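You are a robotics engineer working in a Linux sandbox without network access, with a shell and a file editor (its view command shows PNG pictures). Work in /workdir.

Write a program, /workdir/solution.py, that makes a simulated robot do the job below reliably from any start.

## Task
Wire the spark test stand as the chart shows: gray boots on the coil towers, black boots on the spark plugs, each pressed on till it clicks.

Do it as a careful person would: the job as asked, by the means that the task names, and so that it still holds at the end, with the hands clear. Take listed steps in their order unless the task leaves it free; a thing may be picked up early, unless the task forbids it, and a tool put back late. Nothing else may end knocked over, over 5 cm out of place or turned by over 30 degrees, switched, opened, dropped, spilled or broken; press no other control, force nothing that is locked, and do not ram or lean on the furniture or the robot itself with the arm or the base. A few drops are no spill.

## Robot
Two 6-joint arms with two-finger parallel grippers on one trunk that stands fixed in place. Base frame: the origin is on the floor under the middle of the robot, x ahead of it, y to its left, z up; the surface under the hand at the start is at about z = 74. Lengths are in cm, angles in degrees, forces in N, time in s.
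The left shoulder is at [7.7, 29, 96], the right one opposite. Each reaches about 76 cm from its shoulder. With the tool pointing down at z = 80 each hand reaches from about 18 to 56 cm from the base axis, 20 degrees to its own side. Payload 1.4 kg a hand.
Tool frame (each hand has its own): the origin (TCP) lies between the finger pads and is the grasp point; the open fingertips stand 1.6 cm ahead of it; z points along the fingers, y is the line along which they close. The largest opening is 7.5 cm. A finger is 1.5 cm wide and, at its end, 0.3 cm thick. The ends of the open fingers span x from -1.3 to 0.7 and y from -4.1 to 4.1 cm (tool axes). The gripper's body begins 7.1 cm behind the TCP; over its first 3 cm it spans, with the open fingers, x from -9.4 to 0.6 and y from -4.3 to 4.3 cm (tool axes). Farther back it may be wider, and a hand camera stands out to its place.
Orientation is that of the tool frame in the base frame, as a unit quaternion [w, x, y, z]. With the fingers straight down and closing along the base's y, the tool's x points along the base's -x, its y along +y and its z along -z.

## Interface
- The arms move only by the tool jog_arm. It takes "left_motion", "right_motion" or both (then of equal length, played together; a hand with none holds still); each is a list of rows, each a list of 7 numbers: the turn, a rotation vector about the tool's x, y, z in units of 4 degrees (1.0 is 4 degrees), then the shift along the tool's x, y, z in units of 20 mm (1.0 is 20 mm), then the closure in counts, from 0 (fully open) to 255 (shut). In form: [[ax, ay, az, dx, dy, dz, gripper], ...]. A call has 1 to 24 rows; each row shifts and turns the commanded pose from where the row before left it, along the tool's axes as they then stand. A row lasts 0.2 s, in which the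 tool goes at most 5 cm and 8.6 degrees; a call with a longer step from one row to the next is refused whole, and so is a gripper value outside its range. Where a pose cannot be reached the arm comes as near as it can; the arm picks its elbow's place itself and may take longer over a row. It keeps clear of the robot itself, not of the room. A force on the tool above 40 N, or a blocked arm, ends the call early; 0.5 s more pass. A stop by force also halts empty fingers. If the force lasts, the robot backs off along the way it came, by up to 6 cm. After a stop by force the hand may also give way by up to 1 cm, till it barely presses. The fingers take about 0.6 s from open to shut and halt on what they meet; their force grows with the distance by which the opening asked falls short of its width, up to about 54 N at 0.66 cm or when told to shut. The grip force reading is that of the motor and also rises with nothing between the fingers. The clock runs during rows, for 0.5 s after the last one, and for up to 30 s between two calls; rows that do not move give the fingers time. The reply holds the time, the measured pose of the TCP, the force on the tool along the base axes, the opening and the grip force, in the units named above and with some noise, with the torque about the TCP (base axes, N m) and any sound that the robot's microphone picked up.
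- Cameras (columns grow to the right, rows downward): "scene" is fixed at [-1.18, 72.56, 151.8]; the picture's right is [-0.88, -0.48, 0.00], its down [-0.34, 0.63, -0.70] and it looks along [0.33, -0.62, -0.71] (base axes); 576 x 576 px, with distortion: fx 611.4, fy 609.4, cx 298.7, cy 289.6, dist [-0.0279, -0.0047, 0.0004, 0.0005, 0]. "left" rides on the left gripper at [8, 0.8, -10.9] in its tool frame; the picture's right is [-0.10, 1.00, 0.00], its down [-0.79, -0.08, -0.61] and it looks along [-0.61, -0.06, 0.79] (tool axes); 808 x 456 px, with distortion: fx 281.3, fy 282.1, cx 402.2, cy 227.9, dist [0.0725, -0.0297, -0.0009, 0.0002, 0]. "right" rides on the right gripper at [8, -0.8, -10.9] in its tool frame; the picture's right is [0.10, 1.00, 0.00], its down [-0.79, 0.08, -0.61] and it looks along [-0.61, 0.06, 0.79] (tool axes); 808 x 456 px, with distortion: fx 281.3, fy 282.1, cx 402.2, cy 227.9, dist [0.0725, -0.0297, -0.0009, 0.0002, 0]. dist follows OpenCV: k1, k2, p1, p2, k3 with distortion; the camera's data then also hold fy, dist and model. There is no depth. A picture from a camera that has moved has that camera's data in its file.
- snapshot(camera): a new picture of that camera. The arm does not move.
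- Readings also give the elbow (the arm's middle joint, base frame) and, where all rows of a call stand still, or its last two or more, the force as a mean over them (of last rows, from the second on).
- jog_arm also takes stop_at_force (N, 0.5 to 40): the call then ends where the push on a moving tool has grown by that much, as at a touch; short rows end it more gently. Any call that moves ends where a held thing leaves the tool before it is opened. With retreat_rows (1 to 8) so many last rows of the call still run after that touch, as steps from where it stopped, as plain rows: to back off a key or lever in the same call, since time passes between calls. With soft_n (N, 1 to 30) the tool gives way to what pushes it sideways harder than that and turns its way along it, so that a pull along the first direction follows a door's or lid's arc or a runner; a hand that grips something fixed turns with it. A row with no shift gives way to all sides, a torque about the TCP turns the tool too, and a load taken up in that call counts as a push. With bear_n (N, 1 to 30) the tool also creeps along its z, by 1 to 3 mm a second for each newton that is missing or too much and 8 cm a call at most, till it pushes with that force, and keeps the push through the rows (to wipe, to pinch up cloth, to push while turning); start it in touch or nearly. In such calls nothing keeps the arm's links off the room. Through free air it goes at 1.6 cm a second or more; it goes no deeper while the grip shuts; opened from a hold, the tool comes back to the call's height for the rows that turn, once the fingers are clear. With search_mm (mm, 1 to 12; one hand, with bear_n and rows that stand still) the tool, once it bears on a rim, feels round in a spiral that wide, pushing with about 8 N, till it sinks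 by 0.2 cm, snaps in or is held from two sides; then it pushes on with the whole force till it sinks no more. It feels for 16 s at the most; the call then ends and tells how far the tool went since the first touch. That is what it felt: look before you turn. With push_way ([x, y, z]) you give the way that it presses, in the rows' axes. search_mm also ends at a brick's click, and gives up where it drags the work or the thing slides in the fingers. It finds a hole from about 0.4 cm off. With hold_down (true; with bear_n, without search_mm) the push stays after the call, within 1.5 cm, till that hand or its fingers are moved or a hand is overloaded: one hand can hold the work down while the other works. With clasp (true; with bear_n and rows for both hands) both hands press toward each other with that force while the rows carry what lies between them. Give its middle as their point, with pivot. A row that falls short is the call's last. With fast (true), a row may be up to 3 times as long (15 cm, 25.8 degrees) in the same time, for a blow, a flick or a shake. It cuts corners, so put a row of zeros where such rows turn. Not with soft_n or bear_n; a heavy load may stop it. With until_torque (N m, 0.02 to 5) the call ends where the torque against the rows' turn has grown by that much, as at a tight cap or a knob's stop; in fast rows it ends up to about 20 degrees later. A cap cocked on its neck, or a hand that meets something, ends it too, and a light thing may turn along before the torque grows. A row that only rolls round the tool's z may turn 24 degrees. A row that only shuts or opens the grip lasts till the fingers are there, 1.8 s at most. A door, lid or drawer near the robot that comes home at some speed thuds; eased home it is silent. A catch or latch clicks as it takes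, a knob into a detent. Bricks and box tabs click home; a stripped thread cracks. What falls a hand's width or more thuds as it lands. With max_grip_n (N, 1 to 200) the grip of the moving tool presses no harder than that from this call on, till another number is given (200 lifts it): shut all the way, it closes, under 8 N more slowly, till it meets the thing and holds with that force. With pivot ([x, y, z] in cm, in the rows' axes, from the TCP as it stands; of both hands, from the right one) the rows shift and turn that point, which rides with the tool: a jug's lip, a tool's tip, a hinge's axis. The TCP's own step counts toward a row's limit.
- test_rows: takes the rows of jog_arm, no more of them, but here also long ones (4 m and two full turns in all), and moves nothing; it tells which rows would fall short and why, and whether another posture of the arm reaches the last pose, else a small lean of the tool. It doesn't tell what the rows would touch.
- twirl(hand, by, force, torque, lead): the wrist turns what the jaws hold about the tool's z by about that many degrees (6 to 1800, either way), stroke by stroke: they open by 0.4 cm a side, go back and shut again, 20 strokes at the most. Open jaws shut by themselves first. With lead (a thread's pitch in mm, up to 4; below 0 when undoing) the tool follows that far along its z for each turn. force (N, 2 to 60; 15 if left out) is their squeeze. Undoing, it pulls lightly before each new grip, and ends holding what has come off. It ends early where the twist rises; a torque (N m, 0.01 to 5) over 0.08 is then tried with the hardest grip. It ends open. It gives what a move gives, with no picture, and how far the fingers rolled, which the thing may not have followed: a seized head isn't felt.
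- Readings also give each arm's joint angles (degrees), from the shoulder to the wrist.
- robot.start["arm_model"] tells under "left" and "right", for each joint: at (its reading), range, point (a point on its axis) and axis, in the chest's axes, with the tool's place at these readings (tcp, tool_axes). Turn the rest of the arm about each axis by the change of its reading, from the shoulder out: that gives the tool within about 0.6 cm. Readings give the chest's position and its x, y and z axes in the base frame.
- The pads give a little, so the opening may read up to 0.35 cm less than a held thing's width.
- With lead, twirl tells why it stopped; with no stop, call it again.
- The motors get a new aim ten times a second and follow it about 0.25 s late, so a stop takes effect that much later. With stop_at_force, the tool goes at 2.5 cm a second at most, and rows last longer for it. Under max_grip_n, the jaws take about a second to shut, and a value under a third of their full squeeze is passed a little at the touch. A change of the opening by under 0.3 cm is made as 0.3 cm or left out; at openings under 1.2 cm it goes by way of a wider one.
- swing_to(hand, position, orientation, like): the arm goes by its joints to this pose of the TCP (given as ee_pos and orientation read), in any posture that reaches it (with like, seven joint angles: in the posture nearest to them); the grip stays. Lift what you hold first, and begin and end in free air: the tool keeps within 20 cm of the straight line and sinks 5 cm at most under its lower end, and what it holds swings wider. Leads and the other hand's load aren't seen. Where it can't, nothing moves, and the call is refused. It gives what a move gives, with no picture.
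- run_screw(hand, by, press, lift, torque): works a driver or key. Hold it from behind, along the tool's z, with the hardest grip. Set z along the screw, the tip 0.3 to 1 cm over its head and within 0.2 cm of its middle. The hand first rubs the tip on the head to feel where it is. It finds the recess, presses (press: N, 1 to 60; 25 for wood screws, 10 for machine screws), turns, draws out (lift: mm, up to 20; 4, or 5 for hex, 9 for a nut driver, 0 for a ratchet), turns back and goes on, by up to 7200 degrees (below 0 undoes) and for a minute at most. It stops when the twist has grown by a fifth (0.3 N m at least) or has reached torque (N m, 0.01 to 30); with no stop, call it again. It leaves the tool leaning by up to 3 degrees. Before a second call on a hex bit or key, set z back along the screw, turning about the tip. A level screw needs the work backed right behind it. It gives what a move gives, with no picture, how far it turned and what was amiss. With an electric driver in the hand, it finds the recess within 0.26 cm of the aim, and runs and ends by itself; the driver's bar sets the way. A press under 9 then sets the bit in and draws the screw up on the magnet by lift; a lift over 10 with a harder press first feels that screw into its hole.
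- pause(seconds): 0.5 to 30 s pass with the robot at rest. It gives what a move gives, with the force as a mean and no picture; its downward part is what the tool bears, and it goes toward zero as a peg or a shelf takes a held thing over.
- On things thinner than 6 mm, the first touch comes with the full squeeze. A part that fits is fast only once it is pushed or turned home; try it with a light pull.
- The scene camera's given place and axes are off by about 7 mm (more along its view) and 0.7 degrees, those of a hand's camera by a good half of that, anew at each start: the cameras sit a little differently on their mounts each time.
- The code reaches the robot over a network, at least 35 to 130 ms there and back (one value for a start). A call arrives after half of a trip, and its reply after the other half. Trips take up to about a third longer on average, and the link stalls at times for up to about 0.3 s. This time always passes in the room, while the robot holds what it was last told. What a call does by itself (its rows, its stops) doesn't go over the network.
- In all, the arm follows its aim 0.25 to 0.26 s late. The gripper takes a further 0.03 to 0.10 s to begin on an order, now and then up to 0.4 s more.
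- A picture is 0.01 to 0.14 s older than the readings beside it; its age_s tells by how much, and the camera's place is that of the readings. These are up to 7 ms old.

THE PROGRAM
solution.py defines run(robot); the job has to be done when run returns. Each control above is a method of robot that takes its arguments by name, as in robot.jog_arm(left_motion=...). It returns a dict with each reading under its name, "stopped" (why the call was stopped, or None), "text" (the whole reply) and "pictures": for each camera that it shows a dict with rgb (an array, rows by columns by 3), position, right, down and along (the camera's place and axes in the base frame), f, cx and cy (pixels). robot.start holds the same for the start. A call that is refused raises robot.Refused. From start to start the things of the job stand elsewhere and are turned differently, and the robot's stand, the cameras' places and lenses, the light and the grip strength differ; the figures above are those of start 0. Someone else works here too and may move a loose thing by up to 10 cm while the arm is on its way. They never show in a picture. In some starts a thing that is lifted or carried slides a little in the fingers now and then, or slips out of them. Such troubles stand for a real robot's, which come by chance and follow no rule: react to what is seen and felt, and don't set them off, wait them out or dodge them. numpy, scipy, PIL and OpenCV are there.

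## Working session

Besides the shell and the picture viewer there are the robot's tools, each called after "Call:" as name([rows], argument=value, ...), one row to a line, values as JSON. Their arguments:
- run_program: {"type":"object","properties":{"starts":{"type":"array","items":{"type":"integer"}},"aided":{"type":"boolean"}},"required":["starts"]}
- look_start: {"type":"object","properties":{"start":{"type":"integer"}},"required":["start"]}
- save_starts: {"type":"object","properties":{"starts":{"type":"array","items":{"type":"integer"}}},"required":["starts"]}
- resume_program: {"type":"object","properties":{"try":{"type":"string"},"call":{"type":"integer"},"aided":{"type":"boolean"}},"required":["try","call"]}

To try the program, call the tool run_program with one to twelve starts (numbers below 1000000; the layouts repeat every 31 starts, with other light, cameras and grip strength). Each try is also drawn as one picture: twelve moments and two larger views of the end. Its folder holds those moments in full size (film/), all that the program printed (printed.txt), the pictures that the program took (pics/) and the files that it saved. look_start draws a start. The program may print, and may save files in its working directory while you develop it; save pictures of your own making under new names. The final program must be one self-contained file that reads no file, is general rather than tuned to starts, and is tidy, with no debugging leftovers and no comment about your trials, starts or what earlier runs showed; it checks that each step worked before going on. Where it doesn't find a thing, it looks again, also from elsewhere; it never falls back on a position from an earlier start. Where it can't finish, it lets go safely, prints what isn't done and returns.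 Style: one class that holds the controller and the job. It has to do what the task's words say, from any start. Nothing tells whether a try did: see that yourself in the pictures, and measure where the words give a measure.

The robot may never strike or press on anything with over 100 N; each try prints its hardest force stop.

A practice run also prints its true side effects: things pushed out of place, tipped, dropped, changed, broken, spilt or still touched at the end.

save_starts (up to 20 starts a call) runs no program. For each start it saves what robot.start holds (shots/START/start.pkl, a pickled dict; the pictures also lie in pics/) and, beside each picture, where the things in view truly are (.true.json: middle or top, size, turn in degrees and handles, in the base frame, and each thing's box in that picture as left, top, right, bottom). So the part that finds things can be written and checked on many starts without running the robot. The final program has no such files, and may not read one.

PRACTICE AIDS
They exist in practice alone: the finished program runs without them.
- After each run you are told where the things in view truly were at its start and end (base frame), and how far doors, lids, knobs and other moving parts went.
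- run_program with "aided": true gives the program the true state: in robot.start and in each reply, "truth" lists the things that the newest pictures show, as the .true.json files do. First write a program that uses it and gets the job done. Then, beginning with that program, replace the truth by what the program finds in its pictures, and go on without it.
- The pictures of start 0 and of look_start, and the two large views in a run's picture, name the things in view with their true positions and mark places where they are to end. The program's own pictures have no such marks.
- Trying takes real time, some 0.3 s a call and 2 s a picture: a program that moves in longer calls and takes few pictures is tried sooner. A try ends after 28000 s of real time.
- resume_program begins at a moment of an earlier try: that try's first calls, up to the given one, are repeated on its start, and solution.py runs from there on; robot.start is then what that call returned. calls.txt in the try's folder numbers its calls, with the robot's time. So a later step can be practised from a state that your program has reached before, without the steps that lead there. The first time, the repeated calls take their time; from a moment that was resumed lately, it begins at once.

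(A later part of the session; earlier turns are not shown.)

```bash
cd /workdir; sed -n 245,545p src/j_job.py
```

```text
    def mounted(self, but=None):
        return [boot_on(post, depth) for post, depth in self.depths.items() if post != but]

    # ---- planning

    def obstacles(self, but=None):
        """Balls for the chart, the stand and the boots on it, less one post and its boot."""
        balls = self.fixed
        if but:
            balls = balls[(np.linalg.norm(balls[:, 1:3] - tip_of(but)[1:], axis=1) > 0.01)]
        return np.vstack([balls, self.chart] + [boot_balls(boot) for boot in self.mounted(but)])

    def strain(self, hand, poses, gap, balls, margin=0.6):
        """How near each tool pose comes to the arm's limits or to a collision: 0 is well clear, 2 or more touches."""
        shape, poses = poses.shape[:-2], poses.reshape(-1, 4, 4)
        based = stand_pose(self.errors) @ poses
        joints, room = joints_for(hand, based, joint_errors(self.errors, hand))
        read = based @ inverse(based[room.argmax()]) @ chain(hand, joints[room.argmax()])[0]
        body = np.minimum(*(body_clearance(hand_corners(frame(axes[:, :3, :3], read[:, :3, 3]), hand, gap))
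                            for axes in (based, read)))
        heights = hand_corners(poses, hand, gap)[..., 2]
        return 2 * (shortfall(room, 0.14) + shortfall(body - 0.1, margin)
                    + shortfall(ball_clearance(poses, gap, balls), margin)
                    + shortfall(heights.min(axis=1), margin / 2) + shortfall(heights[:, :8].min(axis=1), 3)).reshape(shape)

    def post_strain(self, hand, post, grips):
        """For each lean and grip: the strain of putting a boot on a post, or taking it off."""
        kind, balls = kind_of(post), self.obstacles(post)
        width = 2 * PROFILE[kind][-1, 1] - 0.1
        on, home, off = (boot_on(post, depth).pose @ ROLLS[:, None] @ grips
                         for depth in (SEATED[kind] + 0.2, SEATED[kind] + 0.5, -0.7))
        above = lifted(on, ROLLS[:, None], 5)
        return 0.8 * LEANS[:, None] ** 2 + np.maximum.reduce([
            self.strain(hand, on, OPENING[kind], balls), self.strain(hand, home, width, balls),
            self.strain(hand, off, width, balls), self.strain(hand, above, width, balls[:0]) / 2])

    def finger_room(self, poses, boot):
        """For each sidestep and tool pose: the room that the fingers have to shut on a loose boot and nothing else."""
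        gap, poses = OPENING[boot.kind], poses.reshape(-1, 4, 4)
        clutter = np.vstack([self.cables[apart(self.cables, along(boot, [-0.5]))[:, 0] > 1.3]]
                            + [boot_balls(other) for other in self.loose
                               if np.linalg.norm(along(other, 0.5) - along(boot, 0.5)) > 1.1])
        return np.array([np.minimum(ball_clearance(poses @ frame(origin=step * Y), gap, clutter, True), 0.6 - abs(step))
                         for step in SIDESTEPS])

    def table_strain(self, hand, boot, grips, lean):
        """For each lean and grip: the strain of taking a loose boot."""
        sunk = max(PROFILE[boot.kind][-1, 1] - along(boot, STATION[boot.kind])[2], 0)
        rolled, gap = frame(origin=sunk * Z) @ levelled(boot) @ ROLLS[:, None], OPENING[boot.kind]
        poses, balls = rolled @ grips, self.obstacles()
        return (self.strain(hand, poses, gap, balls) + self.strain(hand, lifted(poses, rolled, 4.5), gap, balls) / 2
                + np.minimum(0.6 * shortfall(self.finger_room(poses, boot).max(axis=0), 0.4), 1.5).reshape(poses.shape[:2])
                + (1.5 + 10 * abs(lean)) * (LEANS[:, None] - lean) ** 2)

    def plan(self, boot, source, post, lean=0.0, same_hand=False):
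        """The hand, lean and grip that suit taking a boot and, if one is given, putting it on a post.

        A gray boot is left to the hand that works on its side. The cost leaves out what the post alone would cost.
        """
        (grips, dislike), plans, least = grip_choices(boot.kind, either_way=not (source or post)), [], np.inf
        for hand in [self.hand] if same_hand or boot.kind == "gray" else HANDS:
            ahead = dislike + (self.post_strain(hand, post, grips).min(axis=0) if post else 0)
            cost = self.post_strain(hand, source, grips) if source else self.table_strain(hand, boot, grips, lean)
            cost, least = cost + ahead + 0.15 * (hand != self.hand), min(least, ahead.min())
            roll, grip = np.unravel_index(cost.argmin(), cost.shape)
            plans.append(SimpleNamespace(cost=cost.min(), hand=hand, roll=ROLLS[roll], grip=grips[grip]))
        best = min(plans, key=lambda plan: plan.cost)
        best.cost -= least
        return best

    def plan_pinch(self, lead):
        """Where the present hand best takes a lead by its cable."""
        (poses, nodes, dislike), gap, balls = pinch_choices(lead), OPENING["cable"], self.obstacles()
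        poses = off_table(poses, gap, 0.3)
        clutter = np.vstack([np.c_[other.points, GIRTH] for other in [lead] + self.lying])
        cost = (dislike + self.strain(self.hand, poses, gap, balls, 1.2) + self.failures_at(lead.points[nodes])
                + self.strain(self.hand, frame(origin=4 * Z) @ poses, gap, balls, 1.2) / 2
                + np.minimum(0.5 * shortfall(ball_clearance(poses, gap, clutter), 0.6), 3))
        best = cost.argmin()
        return SimpleNamespace(cost=cost[best], pose=poses[best], cable=lead.points[nodes[best] - 2:nodes[best] + 3])

    def plan_draw(self, boot, shift):
        """Where a hand best pinches the cable behind a loose boot, to shift it by so much."""
        cable, gap, balls, plans = along(boot, np.linspace(-1.4, -3.0, 5)), OPENING["cable"], self.obstacles(), []
        swing, pitch, lean = np.array(list(itertools.product((0, 18, -18), range(-16, 21, 3), (0, 8, -8)))).T
        poses = off_table(frame(attitude(np.degrees(heading_of(boot)) + swing, pitch, lean), cable[2]), gap, 0.3)
        moved = frame(origin=shift + 1.5 * Z) @ poses
        for hand in HANDS:
            cost = (self.strain(hand, poses, gap, balls) + self.strain(hand, moved, gap, balls) / 2
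                    + (swing / 30) ** 2 + (pitch / 60) ** 2 + (lean / 30) ** 2 + 0.3 * (hand != self.hand))
            plans.append(SimpleNamespace(cost=cost.min(), hand=hand, pose=poses[cost.argmin()], cable=cable, shift=shift))
        return min(plans, key=lambda plan: plan.cost)

    def crowding(self, outlines, leads):
        """For each set of points on the table: how near it comes to these leads, to fixed things or to the table's edge."""
        balls = self.obstacles()
        taken = KDTree(np.vstack([balls[balls[:, 2] < 5, :2]] + [lead.points[:, :2] for lead in leads]))
        return (6 * shortfall(taken.query(outlines[..., :2])[0], 3).mean(axis=-1)
                + 6 * shortfall(outlines[..., 0].min(axis=-1) + 14, 4))

    def failures_at(self, points):
        return np.sum([np.linalg.norm(points - spot, axis=-1) < 2 for spot in self.spurned], axis=0)

    def bother(self, lead, post):
        """How hard it is to take a lead by its gray boot and, if one is given, put that on a post."""
        gray = lead.boots.get("gray")
        if not gray:
            return BLOCKED
        return self.plan(gray, None, post).cost + self.failures_at(along(gray, 2.0)) + 4 * max(0.8 - gray.merit, 0)

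    # ---- finding boots

    def find_lead(self, post):
        """The loose lead that is best taken next to a tower: on top of the others, and most in the way."""
        def dislike(lead):
            return (min(self.bother(lead, post), 2) / 2 + 3 * sum(beneath(lead, other) for other in leads)
                    + 0.06 * apart(lead.points, tip_of(post)[None] - 7 * X).min() + self.failures_at(lead.points).max() / 2
                    + 1.5 * (len(lead.boots) < 2) + 3 * ("gray" not in lead.boots))

        side, laid, self.laid = side_of(post), self.laid, None
        fixed_ends = np.array([along(boot, -1.0) for boot in self.mounted()] + [99 * X])
        self.use(hand_at(side))
        for spots in (SIDE_VIEWS, WIDER_VIEWS):
            views = self.survey([([x, y * side, 0], heading * side, 28) for x, y, heading in spots])
            for bend in [along(boot, -16.0) * [1, 1, 0] for boot in self.loose if boot.merit > 0.8]:
                if abs(bend[1]) > 40 and sum(not flagged(view.hidden, project(view, bend)) for view in views) < 2:
                    views = self.survey([(bend, -80 * side, 28)], earlier=views)
            chart, match = find_chart(views)
            if match > 0.75:
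                self.chart = chart_balls(chart)
            leads = traced_leads(views, [boot for boot in self.loose if boot.merit > 0.55])
            choices = [lead for lead in leads if np.linalg.norm(lead.points[:, None] - fixed_ends, axis=2).min() > 1.5]
            if choices:
                self.cables = np.vstack([np.c_[lead.points, GIRTH][5:-5] for lead in leads])
                if laid is not None:
                    min(leads, key=lambda lead: apart(lead.points, laid[None]).min()).on_top = True
                best = min(choices, key=dislike)
                self.lying = [lead for lead in leads if lead is not best]
                return best
        raise RuntimeError("no loose lead was found")

    def find_black(self, lead):
        """The loose black boot whose cable runs toward that of a lead's gray boot."""
        tower = self.places[lead, "gray"]
        tip, side = tip_of(tower), side_of(tower)
        self.use(hand_at(side))
        junction, bend = np.array([-5.5, tip[1] + 7 * side, 1]), np.array([-15, tip[1] + 2.5 * side, 1])
        foreign = [other.boots["black"] for other in self.lying if "black" in other.boots]

        def misfit(boot):
            known = any(np.linalg.norm(along(boot, 0.0) - along(other, 0.0)) < 1.5 for other in foreign)
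            return (np.linalg.norm(along(boot, -10.0) - bend) + 0.5 * np.linalg.norm(along(boot, 0.0) - junction)
                    + 9 * known + 10 * max(0.8 - boot.merit, 0))

        for looks, heights, least in BLACK_VIEWS:
            self.survey([(junction + [1.5, shift * side, 0], heading * side, 23) for shift, heading in looks], heights)
            boots = [boot for boot in self.loose if boot.kind == "black" and boot.merit > least and misfit(boot) < 14]
            if boots:
                return min(boots, key=misfit)
        raise RuntimeError("the black boot wasn't found")

    def see_on(self, post):
        """The boot that hangs or sits on a post, as it shows from here."""
        view, expected = self.look(), boot_on(post, self.depths[post], (4, 5, 0.35, 0.3, 0.2))
        boot = fit_boot(view, expected)
        if boot.merit < 0.4 and not view.share:
            raise RuntimeError("the stand can't be made out")
        if boot.merit < 0.4 and not post_is_bare(view, expected):
            return expected
        mouth = along(boot, length_of(boot.kind)) - tip_of(post)
        if boot.merit < 0.4 or np.hypot(mouth[1], mouth[2] / 2) > 0.7:
            self.forget(post)
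            raise RuntimeError(f"the boot has come off {post}")
        self.depths[post] = mouth[0]
        return boot

    def forget(self, post):
        self.places = {boot: place for boot, place in self.places.items() if place != post}
        self.seated.discard(post)
        del self.depths[post]

    # ---- handling boots

    def approach(self, boot, source, post, lean=0.0):
        """Open the hand above a boot, on the table or on a source post, so that it can go on to another post."""
        plan = self.plan(boot, source, post, lean)
        if plan.cost > BLOCKED:
            raise RuntimeError("the hand can't get at the boot")
        self.use(plan.hand)
        self.open_to(OPENING[boot.kind])
        rolled = levelled(boot) @ plan.roll
        self.travel(lifted(rolled @ plan.grip, rolled, 5))
        return plan

    def squeeze(self, least, most):
        """Shut the fingers; returns whether they press on something of such a width."""
        self.open_to(0)
        return least < self.gap() < most and self.reply[self.hand + "_gripper_force"] > 15

    def grip(self, boot, widths=(0.8, 2.3)):
        before = carried(inverse(self.tool()), boot)
        if along(before, STATION[boot.kind])[2] > 1.6:
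            raise RuntimeError("the fingers didn't get down beside the boot")
        if not self.squeeze(*widths):
            raise RuntimeError("the fingers didn't shut on the boot alone")
        self.held, self.trail = gripped(before), [self.joints()]

    def pick_up(self, boot, post, lean=0.0):
        """Take a boot from the table, finding it anew on the way down."""
        self.spurned.append(along(boot, 2.0))
        plan = self.approach(boot, None, post, lean)
        propped = is_propped(boot)
        for height in (2.2, 0, None):
            view = self.look()
            seen = fit_boot(view, loosened(boot, 3, 0.2) if propped else on_table(view, boot, 0.3))
            if height and not (seen.merit > 0.5 and shade_fits(view, seen, 0.1)):
                seen = look_alike(view, boot)
            if seen and seen.merit > 0.5:
                self.loose = [carried(frame(origin=along(seen, 1.5) - along(boot, 1.5)), other) for other in self.loose]
                boot = seen
            elif not behind_cable(view, boot):
                raise RuntimeError("the boot isn't where it was seen")
            if height:
                self.cables = cable_balls(view, boot)
                plan = self.plan(boot, None, post, lean, same_hand=True)
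                if plan.cost > BLOCKED:
                    raise RuntimeError("the hand can't get at the boot")
            if height is not None:
                rolled = levelled(boot) @ plan.roll
                room = self.finger_room(rolled @ plan.grip, boot)[:, 0]
                goal = rolled @ plan.grip @ frame(origin=SIDESTEPS[(room - 0.3 * abs(SIDESTEPS)).argmax()] * Y)
                self.reach(off_table(lifted(goal, rolled, height), self.gap(), 0.15), stop_at_force=TOUCH)
        self.grip(boot, SQUEEZED[boot.kind])
        self.follow([self.joints_at(lifted(self.tool(), rolled, 4))])
        if self.gap() < 0.8:
            raise RuntimeError("the boot has slipped")
        self.spurned.pop()

    def pinch(self, boot, plan):
        """Take a boot's lead by its cable and lift that a little."""
        if plan.cost > BLOCKED:
            raise RuntimeError("the hand can't get at the lead")
        self.spurned.append(plan.cable[2])
        self.open_to(OPENING["cable"])
        self.travel(frame(origin=4 * Z) @ plan.pose)
        view, shifts = self.look(), np.outer(np.arange(-1.5, 1.51, 0.1), unit(plan.pose[:3, 1] * [1, 1, 0]))
        misfit = np.nan_to_num(off_cable(view, plan.cable + shifts[:, None]), nan=0.5) @ [0.1, 0.25, 0.3, 0.25, 0.1]
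        best = (misfit + 0.1 * (shifts ** 2).sum(axis=1)).argmin()
        if misfit[best] > 0.4:
            raise RuntimeError("the cable isn't where it was seen")
        goal = frame(origin=shifts[best]) @ plan.pose
        self.reach(frame(origin=0.8 * Z) @ goal, 0.2)
        sunk = frame(origin=(-1.2 if plan.cable[2, 2] < 0.5 else -0.5) * Z) @ goal
        self.drive([self.joints_at(sunk) + self.trim[self.hand]], stop_at_force=TOUCH)
        self.drive([self.joints()])
        if not self.squeeze(0.12, 1.3):
            raise RuntimeError("the fingers missed the cable")
        self.held, self.trail = carried(inverse(self.tool()), boot), [self.joints()]
        self.follow([self.joints_at(frame(origin=2.5 * Z) @ self.tool())])
        self.spurned.pop()

    def tow(self, lead, plan, lift):
        """Take a lead by its bend to where its gray boot is easier to take: along the table, or lifted clear of all."""
        self.pinch(next(iter(lead.boots.values())), plan)
        tool, lie = self.tool(), levelled(lead.boots["gray"]) if "gray" in lead.boots else lie_of(lead)
        options = np.array(list(itertools.product(range(-22, 15, 2), range(-20, 21, 2), np.radians([0, 15, -15, 30, -30]))))
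        options = options[np.hypot(options[:, 0], options[:, 1]) > 5]
        shifts = options * [1, 1, 0]
        moves = np.array([frame(about(2, part * options[:, 2]), tool[:3, 3] + part * shifts) @ frame(origin=-tool[:3, 3])
                          for part in (0.3, 0.65, 1)])
        if lift:  # the lead hangs on edge, and is let down sideways so that it lies flat again
            aside = tool[:3, 1] * np.sign((lead.points.mean(axis=0) - tool[:3, 3]) @ tool[:3, 1])
            moves = np.array([moves[-1] @ frame(origin=4 * aside + 6 * Z), moves[-1]])
        outlines = lead.points[::4] @ np.swapaxes(moves[..., :3, :3], -1, -2) + moves[..., None, :3, 3]
        balls, retaken = self.obstacles(), moves[-1] @ lie @ frame(attitude(0, 15), [2.3, 0, 1])
        cost = (self.strain(self.hand, moves[-2:] @ tool, 0.6, balls, 1.5).sum(axis=0)
                + np.minimum(self.strain(self.hand, retaken, 3.2, balls, 2.5), 4)
                + self.crowding(outlines, []).mean(axis=0) + (1 + 2 * lift) * self.crowding(outlines[-1], self.lying)
                + 2 * shortfall(41 - abs(retaken[:, 1, 3]), 8) + (1 + unit(shifts) @ lie[:3, 0]) * (not lift)
                + 0.02 * np.linalg.norm(shifts, axis=1) + 0.2 * abs(options[:, 2]))
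        way = moves[:, cost.argmin()] @ tool
        if lift:
            self.travel(way[0], HANGING)
        self.follow([self.joints_at(pose) for pose in (*way, frame(origin=-1.5 * Z) @ way[-1])])
        self.laid = self.tool()[:3, 3]
        self.release()

    def draw(self, boot, plan):
        """Shift a loose boot a little, by the cable just behind it."""
        self.use(plan.hand)
        self.pinch(boot, plan)
        self.drive([self.joints_at(frame(origin=plan.shift - Z) @ self.tool())])
        self.release()

    def pull_off(self, source, post):
        """Take the boot off a post."""
        if source in TOWERS:
            self.use(hand_at(side_of(source)))
        plan = self.approach(boot_on(source, self.depths[source]), source, post)
        self.reach(levelled(self.see_on(source)) @ plan.roll @ plan.grip)
```

```bash
cd /workdir; cat src/f_boots.py; cat src/d_hand.py; cat dev/t60.py dev/t62.py
```

```text
# ------------------------------------------------------------------- boots
# A boot's frame has its origin where the cable enters it, and x toward its mouth.

CABLE = 0.315
PADS = np.array([-0.2, 0, 0.7])  # where the fingers hold a boot, in the tool's frame
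PROFILE = {"gray": np.array([(0, 0.41), (1.62, 1.01), (4.2, 1.01)]),
           "black": np.array([(0, 0.41), (1.98, 0.855), (5.17, 0.855)])}
END_PROBES = np.array([  # along the boot, toward the eye, aside; weight: red is due if it is positive, else none is
    (-0.2, 0.35, 0, 3), (-0.7, 0.35, 0, 2), (-1.3, 0.3, 0, 1.5), (-1.9, 0.3, 0, 0.6),
    (0.25, 0.5, 0, -3), (0.7, 0.65, 0, -2), (1.4, 0.9, 0, -1), (2.5, 0.9, 0, -0.7), (3.5, 0.9, 0, -0.5),
    *((s, toward, side * aside, weight) for side in (1, -1) for s, toward, aside, weight in (
        (-0.25, 0.25, 0.2, 1.5), (-1.2, 0.25, 0.2, 1), (0.3, 0.35, 0.35, -2), (0.9, 0.5, 0.55, -1.5),
        (1.6, 0.5, 0.75, -0.8), (-0.3, 0, 0.6, -0.5), (-1.3, 0, 0.6, -0.4)))])

STUB = np.array([(0, -1.5, 1), (-2, -4, 1), (2, -4, 1), (0, -8, 1),  # pixels about a held cable's end; 1: red is due
                 (0, 2.5, 0), (0, 6, 0), (-5, 3, 0), (5, 3, 0), (-9, 0, 0), (9, 0, 0)])


def boot_at(kind, junction, axis, spread):
    """A boot and its uncertainty; spread is of its pitch, yaw (degrees) and place along, aside and up."""
    scale = np.r_[1e-3, np.radians(spread[:2]), spread[2:]]
    return SimpleNamespace(kind=kind, pose=frame(np.column_stack([axis, *across(axis)]), junction),
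                           covariance=np.diag(scale ** 2))


def loosened(boot, degrees, cm):
    extra = np.diag(np.r_[0, np.radians([degrees] * 2), [cm] * 3] ** 2)
    return SimpleNamespace(kind=boot.kind, pose=boot.pose, covariance=boot.covariance + extra)


def on_table(view, boot, doubt):
    """A boot moved along the line of sight till it lies on the table."""
    eye, middle = view.pose[:3, 3], along(boot, 2.5)
    shift = (middle - eye) * (PROFILE[boot.kind][-1, 1] + 0.03 - middle[2]) / (middle - eye)[2]
    return boot_at(boot.kind, boot.pose[:3, 3] + shift, boot.pose[:3, 0], (3, 3, doubt, doubt, 0.09))


def carried(pose, boot):
    """The same boot in another frame."""
    return SimpleNamespace(kind=boot.kind, pose=pose @ boot.pose, covariance=boot.covariance)


def length_of(kind):
    return PROFILE[kind][-1, 0]


def along(boot, distance):
    return boot.pose[:3, 3] + np.multiply.outer(distance, boot.pose[:3, 0])


def boot_hull(boot):
    ring = np.array([(0, np.cos(a), np.sin(a)) for a in np.arange(10) * np.pi / 5])
    return apply(boot.pose, np.vstack([s * X + r * ring for s, r in PROFILE[boot.kind]]))


def probe_pixels(view, junctions, axes, probes):
    offset = view.pose[:3, 3] - junctions
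    toward = unit(offset - axes * (offset * axes).sum(1, keepdims=True))
    return project(view, junctions[:, None] + probes[:, :3] @ np.stack([axes, toward, np.cross(axes, toward)], 1))


def end_score(view, junctions, axes):
    """How well, up to 1, a red cable ends at each junction, coming along its axis."""
    pixels = probe_pixels(view, junctions, axes, END_PROBES)
    weights = END_PROBES[:, 3]
    miss = np.abs(np.clip(2 * sample(view.redness, pixels) - 0.3, 0, 1) - (weights > 0))
    return 1 - np.where(flagged(view.hidden, pixels), 0.5 * (END_PROBES[:, 0] < 1), miss) @ np.abs(weights) / 10


def shade_of(view, boot):
    """The boot's lightness as a share of that of the table about it."""
    body = probe_pixels(view, boot.pose[None, :3, 3], boot.pose[None, :3, 0],
                        np.array([(s, 0.6, y) for s in np.arange(0.7, 3.6, 0.4) for y in (-0.3, 0.3)]))[0]
    around = project(view, along(boot, 2.0) * [1, 1, 0] + np.array(list(itertools.product(*[range(-6, 7, 2)] * 2, [0]))))
    body, around = (sample(view.light, p[~flagged(view.hidden | view.red, p)]) for p in (body, around))
    return np.median(body) / np.percentile(around, 75) if len(body) > 4 and len(around) > 4 else np.nan


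def boot_edges(view, boot):
    """Outline points and tangents of the boot and its cable, a point inside for each, and which are the cable's."""
    stations, radii = np.vstack([(-1.7, CABLE), (0, CABLE), PROFILE[boot.kind]]).T
    first, last = np.array([0, 2, 3]), np.array([1, 3, 4])
    points, tangents = turned_edges(view.pose[:3, 3], along(boot, stations[first]), np.tile(boot.pose[:3, 0], (3, 1)),
                                    stations[last] - stations[first], radii[first], radii[last], along=5, around=16)
    eye = apply(inverse(boot.pose), view.pose[:3, 3])
    taper = (radii[3] - radii[2]) / stations[3]
    near_arc, far_arc = np.array([0, 1, 2, 13, 14, 15]), np.arange(5, 11)
    shown = np.zeros(points.shape[:2], bool)
    shown[:, :10] = True
    shown[1] &= abs(radii[2] + taper * eye[0]) < 0.9 * np.hypot(eye[1], eye[2])
    shown[0, 26 + near_arc] = True
    shown[2, 26 + (near_arc if eye[0] < stations[-1] else far_arc)] = True
    cone = np.nonzero(shown)[0]
    return points[shown], tangents[shown], along(boot, (stations[first] + stations[last])[cone] / 2), cone == 0


def fit_boot(view, boot):
    """The boot refined on one picture; its merit, about 1 at best, tells how well it shows there."""
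    random, prior = np.random.default_rng(0), np.diag(np.r_[np.ones(6), 0.12, 0.12, 0.6, 0.7] ** -2)
    prior[:6, :6] = np.linalg.inv(boot.covariance)  # the other unknowns: the cable's bend, and how blur swells outlines
    mean, spread = np.zeros(6), boot.covariance
    for count in (2500, 600, 400):
        steps = np.vstack([mean, random.multivariate_normal(mean, spread, count)])
        axes = Rotation.from_rotvec(steps[:, :3]).apply(X) @ boot.pose[:3, :3].T
        merit = end_score(view, apply(boot.pose, steps[:, 3:]), axes) - 0.012 * ((steps @ prior[:6, :6]) * steps).sum(1)
        best = steps[np.argsort(-merit)[:20]]
        mean, spread = best[0], 0.5 * np.cov(best.T) + 0.02 * boot.covariance
    found = SimpleNamespace(kind=boot.kind, pose=boot.pose @ nudge(mean), eye=view.pose[:3, 3])
    beside_red = view.hidden | grown(view.red, 2)
    wide = int(np.clip(0.6 * view.focal[0] / np.linalg.norm(found.pose[:3, 3] - view.pose[:3, 3]), 5, 12))
    for reach in (wide, 4):
        points, tangents, inside, cable = boot_edges(view, found)
        pixels, normals = normals_in(view, points, tangents)
        inward = np.sign(((project(view, inside) - pixels) * normals).sum(1))
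        red = edge_peaks(view.tint, pixels, normals, inward, reach, view.hidden, 0.08)
        body = edge_peaks(view.light, pixels, normals, -inward * (boot.kind == "black"), reach, beside_red, 0.012)
        places, strength = (np.where(cable[:, None], a, b) for a, b in zip(red, body))
        jacobian = motion_jacobian(view, found.pose, points, normals)
        bendable = apply(inverse(found.pose), points)[:, :1] < -0.05
        jacobian = np.c_[jacobian, jacobian[:, 1:3] * bendable, inward * cable, inward * ~cable]
        pull, start = np.r_[step_of(inverse(found.pose) @ boot.pose), np.zeros(4)], np.zeros(10)
        if reach > 4:
            start, information, _ = settle(jacobian, places, strength * cable[:, None], (3, 3, 2), prior, pull, start)
            steps = random.multivariate_normal(start, 1.5 * np.linalg.inv(prior + information), 500)
            miss = places - (steps @ jacobian.T)[:, :, None]
            support = (np.sqrt(strength) / (1 + (miss / 1.2) ** 2)).max(axis=2).sum(axis=1)
            start = steps[(support - 0.3 * (((steps - pull) @ prior) * (steps - pull)).sum(1)).argmax()]
        step, information, weight = settle(jacobian, places, strength, (1.5, 1.2, 1, 0.8, 0.8), prior, pull, start)
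        found.pose = found.pose @ nudge(step)
    found.covariance = np.linalg.inv(prior + information)[:6, :6]
    found.end = float(end_score(view, found.pose[None, :3, 3], found.pose[None, :3, 0])[0])
    share = (weight > 0.5)[~cable].sum() / max((~cable & ~flagged(beside_red, pixels)).sum(), 12)
    found.merit = 1.6 * found.end + 0.6 * min(share, 0.9) - 1.1
    return found


def rim_pixels(view, boot, station, radius, squash=1.0):
    """Pixels of the near side of a circle about the boot's axis; the middle one faces the eye."""
    axis, angles = boot.pose[:3, 0], np.linspace(-0.8, 0.8, 9)[:, None]
    aside = unit(np.cross(axis, view.pose[:3, 3] - along(boot, station)))
    return project(view, along(boot, station) + radius * (np.cos(angles) * np.cross(aside, axis) + squash * np.sin(angles) * aside))


def end_pixels(view, boot):
    """Where the cable's end and the mouth's rim show in the picture."""
    return np.array([rim_pixels(view, boot, 0, CABLE)[4], rim_pixels(view, boot, *PROFILE[boot.kind][-1])[4]])


def find_cable_end(view, near):
    """The pixel where a cable that comes down the picture enters its boot, or None."""
    spots = near + np.array(list(itertools.product(range(-9, 10), range(-40, 31))))
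    spots = spots[((sample(view.redness, spots[:, None] + STUB[:, :2]) > 0.5) == STUB[:, 2]).all(axis=1)]
    if not len(spots):
        return None
    apart_from = np.linalg.norm(spots - spots[np.linalg.norm(spots - near, axis=1).argmin()], axis=1)
    end, steps = spots[apart_from < 7].mean(axis=0), np.arange(-10, 10.1, 0.5)
    grid = end + np.stack(np.meshgrid(steps, steps), axis=-1)
    tint = sample(view.tint, grid)
    column = np.average(steps, weights=np.maximum(tint[8:15].mean(axis=0) - 0.3 * tint.max(), 0))
    fall = -np.diff(tint[12:, np.abs(steps - column) < 1.6].mean(axis=1))
    return end + [column, np.average(steps[13:] - 0.25, weights=np.maximum(fall - 0.3 * fall.max(), 0))]


def mouth_evidence(view, boot, squash, shifts):
    """For each shift down the picture, how clearly (0 to 1) the boot's smooth body ends at its mouth there."""
    rim, way = rim_pixels(view, boot, *PROFILE[boot.kind][-1], squash), unit(np.diff(end_pixels(view, boot), axis=0))
    spots = rim[:, None, None] + (shifts[:, None] + np.array([-8, -6, -4, -2, -1, 1, 2]))[..., None] * way
    level = np.log(sample(view.light, spots) + 20)
    edge = np.abs(level[..., 5:].sum(-1) - level[..., 3:5].sum(-1)) / 2
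    return np.tanh(np.maximum(edge - 1.5 * np.abs(np.diff(level[..., :4])).max(-1), 0) / 0.15).mean(axis=0)


def fit_held(view, boot, gap):
    """A boot in the fingers, corrected for how it has slipped; None if it is gone. All is in the tool's frame."""
    expected = end_pixels(view, boot)
    end = find_cable_end(view, expected[0])
    if end is None:  # another cable may cover it
        around = expected[0] + np.array(list(itertools.product(range(-16, 17, 4), range(-20, 5, 4))))
        return boot if sample(view.redness, around).max() > 0.5 else None
    slip, lever = np.linalg.norm(end - expected[0]), along(boot, 0.0) - PADS
    spread = np.diag(np.array([0.025, 0.012, 0.08, 0.04, 0.02]) + slip * np.array([0.012, 0, 0.02, 0, 0.01])) ** 2
    droop = np.array([1, 0, -lever[2], 0, lever[0]])  # a tilt about the cable's end

    def moved(step):
        return carried(frame(origin=PADS) @ nudge(np.r_[0, step]) @ frame(origin=-PADS), boot)

    step, mouth, doubt = np.zeros(5), expected[1], 100.0
    for stage in range(4):
        now = end_pixels(view, moved(step))
        jacobian = np.stack([(end_pixels(view, moved(step + 1e-4 * e)) - now).ravel() / 1e-4 for e in np.eye(5)], axis=1)
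        if stage == 2:
            shifts = np.arange(-2 * slip - 24, 2 * slip + 4, 0.25)
            evidence = mouth_evidence(view, moved(step), min((gap + 0.1) / (2 * PROFILE[boot.kind][-1, 1]), 1), shifts)
            best = (evidence - np.minimum(0.15 * (shifts / (slip + 3)) ** 2, 0.45)).argmax()
            if evidence[best] > 0.3:
                mouth, doubt = now[1] + shifts[best] * unit(now[1] - now[0]), 0.6
                spread += (0.02 * min(shifts[best] + 4, 0)) ** 2 * np.outer(droop, droop)
        weighted = jacobian.T * np.array([0.5, 0.5, 100, doubt]) ** -2
        step = np.linalg.solve(weighted @ jacobian + np.linalg.inv(spread), weighted @ (np.r_[end, mouth] - now.ravel() + jacobian @ step))
    return moved(step)


def shade_fits(view, boot, slack=0.0):
    shade = shade_of(view, boot)
    return shade < 0.55 + slack if boot.kind == "black" else shade > 0.5 - slack


def behind_cable(view, boot):
    """Whether some cable comes between the camera and the boot."""
    return flagged(view.red, project(view, along(boot, np.linspace(0.5, 3.5, 7)))).mean() > 0.3


def post_is_bare(view, boot):
    """Whether a post, dark for a gray boot and light for a black one, shows where this boot should cover it."""
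    probes = np.array([(length_of(boot.kind) - s, 0.45, y) for s in (0.4, 0.6, 0.8) for y in (-0.15, 0, 0.15)])
    pixels = probe_pixels(view, boot.pose[None, :3, 3], boot.pose[None, :3, 0], probes)[0]
    shades = sample(view.light, pixels[~flagged(view.hidden | view.red, pixels)]) / np.percentile(view.light, 85)
    return len(shades) > 3 and (np.median(shades) > 0.45) == (boot.kind == "black")


def is_propped(boot):
    return along(boot, 2.0)[2] > PROFILE[boot.kind][-1, 1] + 0.45 or abs(boot.pose[2, 0]) > 0.2


def loose_boots(view, within, height=1.0):
    """All boots that lie about level at a height and show in the view."""
    spots = at_height(view, np.argwhere(view.red & ~view.hidden)[:, ::-1], height)
    spots = spots[np.linalg.norm(spots - view.pose[:3, 3], axis=1) < within]
    spots = np.unique(np.rint(spots * 4), axis=0) / 4
    if not len(spots):
        return []
    headings = about(2, np.radians(np.arange(0, 360, 12)))[:, :, 0]
    scores = np.array([end_score(view, spots, np.tile(axis, (len(spots), 1))) for axis in headings])
    score, heading = scores.max(axis=0), headings[scores.argmax(axis=0)]
    boots = []
    while score.max() > 0.55:
        k = score.argmax()
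        score[np.linalg.norm(spots - spots[k], axis=1) < 1.0] = 0
        boots += [fit_boot(view, boot_at(kind, spots[k] - (1.0 - PROFILE[kind][-1, 1]) * Z, heading[k],
                                         (5, 10, 0.4, 0.4, 0.2))) for kind in PROFILE]
    return distinct([boot for boot in boots if boot.merit > 0.6 and shade_fits(view, boot)])


def look_alike(view, boot):
    """The one loose boot in the view that lies much like this one, some way off; or None."""
    alike = [other for other in loose_boots(view, 30) if other.kind == boot.kind and other.merit > 0.8
             and other.pose[:3, 0] @ boot.pose[:3, 0] > 0.95 and np.linalg.norm(along(other, 0.0) - along(boot, 0.0)) < 3.5]
    return alike[0] if len(alike) == 1 else None


def distinct(boots):
    """The boots, best first, without second sightings of the same one."""
    kept = []
    for boot in sorted(boots, key=lambda boot: -boot.merit):
        if all(np.linalg.norm(along(boot, 0.7) - along(other, 0.7)) > 1.2 for other in kept):
            kept.append(boot)
    return kept


# -------------------------------------------------------------------- hand

FINGER_BACK = 0.68
FINGER = np.array([[1.36, -0.87, 0.25], [-1.38, -3.0, 0.75], [-5.3, -7.1, 2.45], [-7.1, -9.4, 2.45]])  # z, x, thickness


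def finger_corners(gap, side):
    """Corners of a finger's cross-sections, from the tip to the root."""
    return np.array([[(x, side * (gap / 2 + y), z) for x in (FINGER_BACK, front) for y in (0, thickness)]
                     for z, front, thickness in FINGER])


def hand_mask(view, gap):
    """Where the hand shows in its own camera; the view's pose is in the tool frame."""
    solids = [np.array(list(itertools.product((-9.4, 0.8), (-4.5, 4.5), (-10.0, -6.2))))]
    for side in (1, -1):
        corners = finger_corners(gap, side)
        solids += [corners[:2], corners[1:]]
    return covered(view, solids)


def finger_edges(view, gap):
    """Points on the fingers' outlines, their pixels, normals and the signs of their contrast."""
    outer = [(FINGER_BACK, 0.25, 1.36), (FINGER_BACK, 0.754, -1.38), (FINGER_BACK, 1.72, -3.67)]
    tip = [(FINGER_BACK, 0, 1.36), (FINGER_BACK, 0.25, 1.36)]
    inner = [(-0.87, 0.01, 1.31), (-2.59, 0.07, -0.7), (-4.17, 0.14, -3.3)]
    lines = [(outer, (14, 22), -Y), (tip, (3,), -Z), (inner, (8, 10), Y)]
    points, tangents, inward = [], [], []
    for side, (line, counts, way) in itertools.product((1, -1), lines):
        line = (np.array(line) + [0, gap / 2, 0]) * [1, side, 1]
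        for start, end, count in zip(line, line[1:], counts):
            points.append(start + np.linspace(0.15, 0.85, count)[:, None] * (end - start))
            tangents.append(np.tile(unit(end - start), (count, 1)))
            inward.append(np.tile(way * [1, side, 1], (count, 1)))
    points = np.vstack(points)
    pixels, normals = normals_in(view, points, np.vstack(tangents))
    return points, pixels, normals, -np.sign(((project(view, points + 0.05 * np.vstack(inward)) - pixels) * normals).sum(1))


def find_mount(shots, nominal):
    """The camera's true place on the tool, from the fingers' outlines in (view, gap) pairs."""
    shifts = np.array(list(itertools.product(*(np.arange(-r, r + 0.01, r / 11) for r in (1.2, 1.2, 2.2)))))
    score = 0
    for view, gap in shots:
        view.pose = nominal
        points, _, normals, signs = (part[::3] for part in finger_edges(view, gap))
        level = cv2.GaussianBlur(np.log(view.light + 15), (0, 0), 1.5)
        slope = np.dstack([cv2.Sobel(level, cv2.CV_32F, 1, 0), cv2.Sobel(level, cv2.CV_32F, 0, 1)])
        pixels = to_pixels(view, apply(inverse(nominal), points)[None] - shifts[:, None])
        score = score + np.tanh((sample(slope, pixels) * normals).sum(2) * signs).sum(1)
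    mount = nominal @ frame(origin=shifts[score.argmax()])
    prior = np.diag(np.repeat((0.006, 0.6), 3) ** -2.0)
    for reach in (5, 3):
        parts = []
        for view, gap in shots:
            view.pose = mount
            points, pixels, normals, signs = finger_edges(view, gap)
            parts.append((-motion_jacobian(view, mount, points, normals),
                          *edge_peaks(view.light, pixels, normals, signs, reach, view.red)))
        step, _, weight = settle(*map(np.vstack, zip(*parts)), (2, 2, 1.5, 1, 1, 0.7, 0.7), prior,
                                 step_of(inverse(mount) @ nominal), np.zeros(6))
        mount = mount @ nudge(step)
    return mount, float((weight > 0.5).mean())
import glob,re,numpy as np,pickle
np.set_printoptions(precision=2,suppress=True,linewidth=200,legacy='1.25')
num=lambda s:np.array([float(x) for x in re.split(r'[ ,]+',s.strip())])
S=[]
for f in sorted(glob.glob('/workdir/runs/0[23][0-9]_*/log.txt')):
    run=int(f.split('/')[3][:3]); s=int(f.split('/')[3].split('start')[1])
    if run<29: continue
    cur=None; held=None; look=None; n=0
    for l in open(f):
        if l.startswith('== op'): n=0
        m=re.match(r'\s+look (\d+) c\d+ (\w) share \S+ at \[(.*?)\] y(\S+) l(\S+) p(\S+)',l)
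        if m: look=(int(m[1]),m[2],float(m[4]),float(m[5]),float(m[6]))
        m=re.match(r'\s+held \w+ \S+ grip \[(.*?)\] y(\S+) l(\S+) p(\S+) mouth \[(.*?)\]',l)
        if m: held=(num(m[1]),float(m[4]))
        m=re.match(r'\s+slide (\w) (\S+)',l)
        if m:
            cur=None
            if m[2]=='3.2': cur=dict(run=run,s=s,post=m[1],look=look,held=held,rows=[],end='none',n=n); S.append(cur); at=-0.6; force=1.; n+=1
        if l.strip().startswith(('reach','look','travel')) and cur and cur['rows']: cur=None
        if cur is None: continue
        if 'heard: snap' in l: cur['end']='snap'; cur['k']=len(cur['rows'])
        if 'passed its limit' in l or 'blocked' in l: cur['end']='stop' if cur['end']=='none' else cur['end']; cur['k']=len(cur['rows'])
        m=re.match(r'\s+c\d+ mouth \[(.*?)\] ax \[(.*?)\] F \[(.*?)\] lag \[(.*?)\]',l)
        if m:
            mo=num(m[1]); cur['rows'].append(np.r_[force,mo,num(m[2]),num(m[3]),num(m[4])]); g=mo[0]-at; at=mo[0]
            force=max(force+((max(1.6,.2*force) if run<34 else np.clip(.2*force,1.6,3.5)) if g<.2 else min(4*(.4-g),.8)),0)
for c in S: c['k']=min(c.get('k',99),len(c['rows'])-1)
pickle.dump(S,open('/workdir/dev/slides.pkl','wb'))
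if __name__=='__main__':
    for kind,P in (('gray','ABCDEFGH'),('black','12345678')):
        print(kind)
        for p in P:
            T=[c for c in S if c['post']==p and c['n']==0]; F=np.array([c['rows'][c['k']][0] for c in T if c['end']=='snap'])
            print(p,len(T),'snap',len(F),'stop',sum(c['end']=='stop' for c in T),'none',sum(c['end']=='none' for c in T),np.percentile(F,[0,10,50,90,100]))
    print()
    for key in sorted({(c['s']%31,c['run'],c['s']) for c in S}):
        T=[c for c in S if (c['run'],c['s'])==key[1:]]
        print(key,' '.join(c['post']+(f"{c['rows'][c['k']][0]:.0f}" if c['end']=='snap' else '!' if c['end']=='stop' else '-') for c in sorted(T,key=lambda c:c['post']) if c['post'].isalpha()),'|',' '.join((f"{c['rows'][c['k']][0]:.0f}" if c['end']=='snap' else '!' if c['end']=='stop' else '-') for c in sorted(T,key=lambda c:c['post']) if c['post'].isdigit()))
exec(open('/workdir/dev/off.py').read())
sys.path.insert(0,'/workdir/dev')
from plot import *
S=pickle.load(open('/workdir/dev/slides.pkl','rb')); B=stand_balls(); PN=[]
for kind,P in (('gray','ABCDEFGH'),('black','12345678')):
    T=[c for c in S if c['post'] in P]
    y=np.array([c['rows'][c['k']][0] if c['end']=='snap' else (45 if c['end']=='stop' else 49)+np.random.rand()*2 for c in T]); C=[]
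    for c in T:
        g=frame(attitude(0,c['held'][1]),c['held'][0]); post=c['post']
        on=boot_on(post,SEATED[kind]).pose@frame(about(0,np.radians(c['look'][3])))@g
        balls=B[np.linalg.norm(B[:,1:3]-tip_of(post)[1:],axis=1)>.01]
        C.append(ball_clearance(on[None],2*PROFILE[kind][-1,1]-.1,balls)[0]); c['clr']=C[-1]
    PN.append(panel(C,y,kind+' clearance',[(0,0,255) if c['look'][1]=='l' else (255,0,0) for c in T],700,450))
    for c,f in zip(T,y):
        if f>35: print(c['run'],c['s'],c['s']%31,c['post'],c['n'],c['look'],c['held'],c['end'],round(c['rows'][c['k']][0]),'clr',round(c['clr'],2),'max',round(max(r[1] for r in c['rows']),2),'Fz',c['rows'][max(c['k']-2,0)][7:9])
sheet(PN,2)
```

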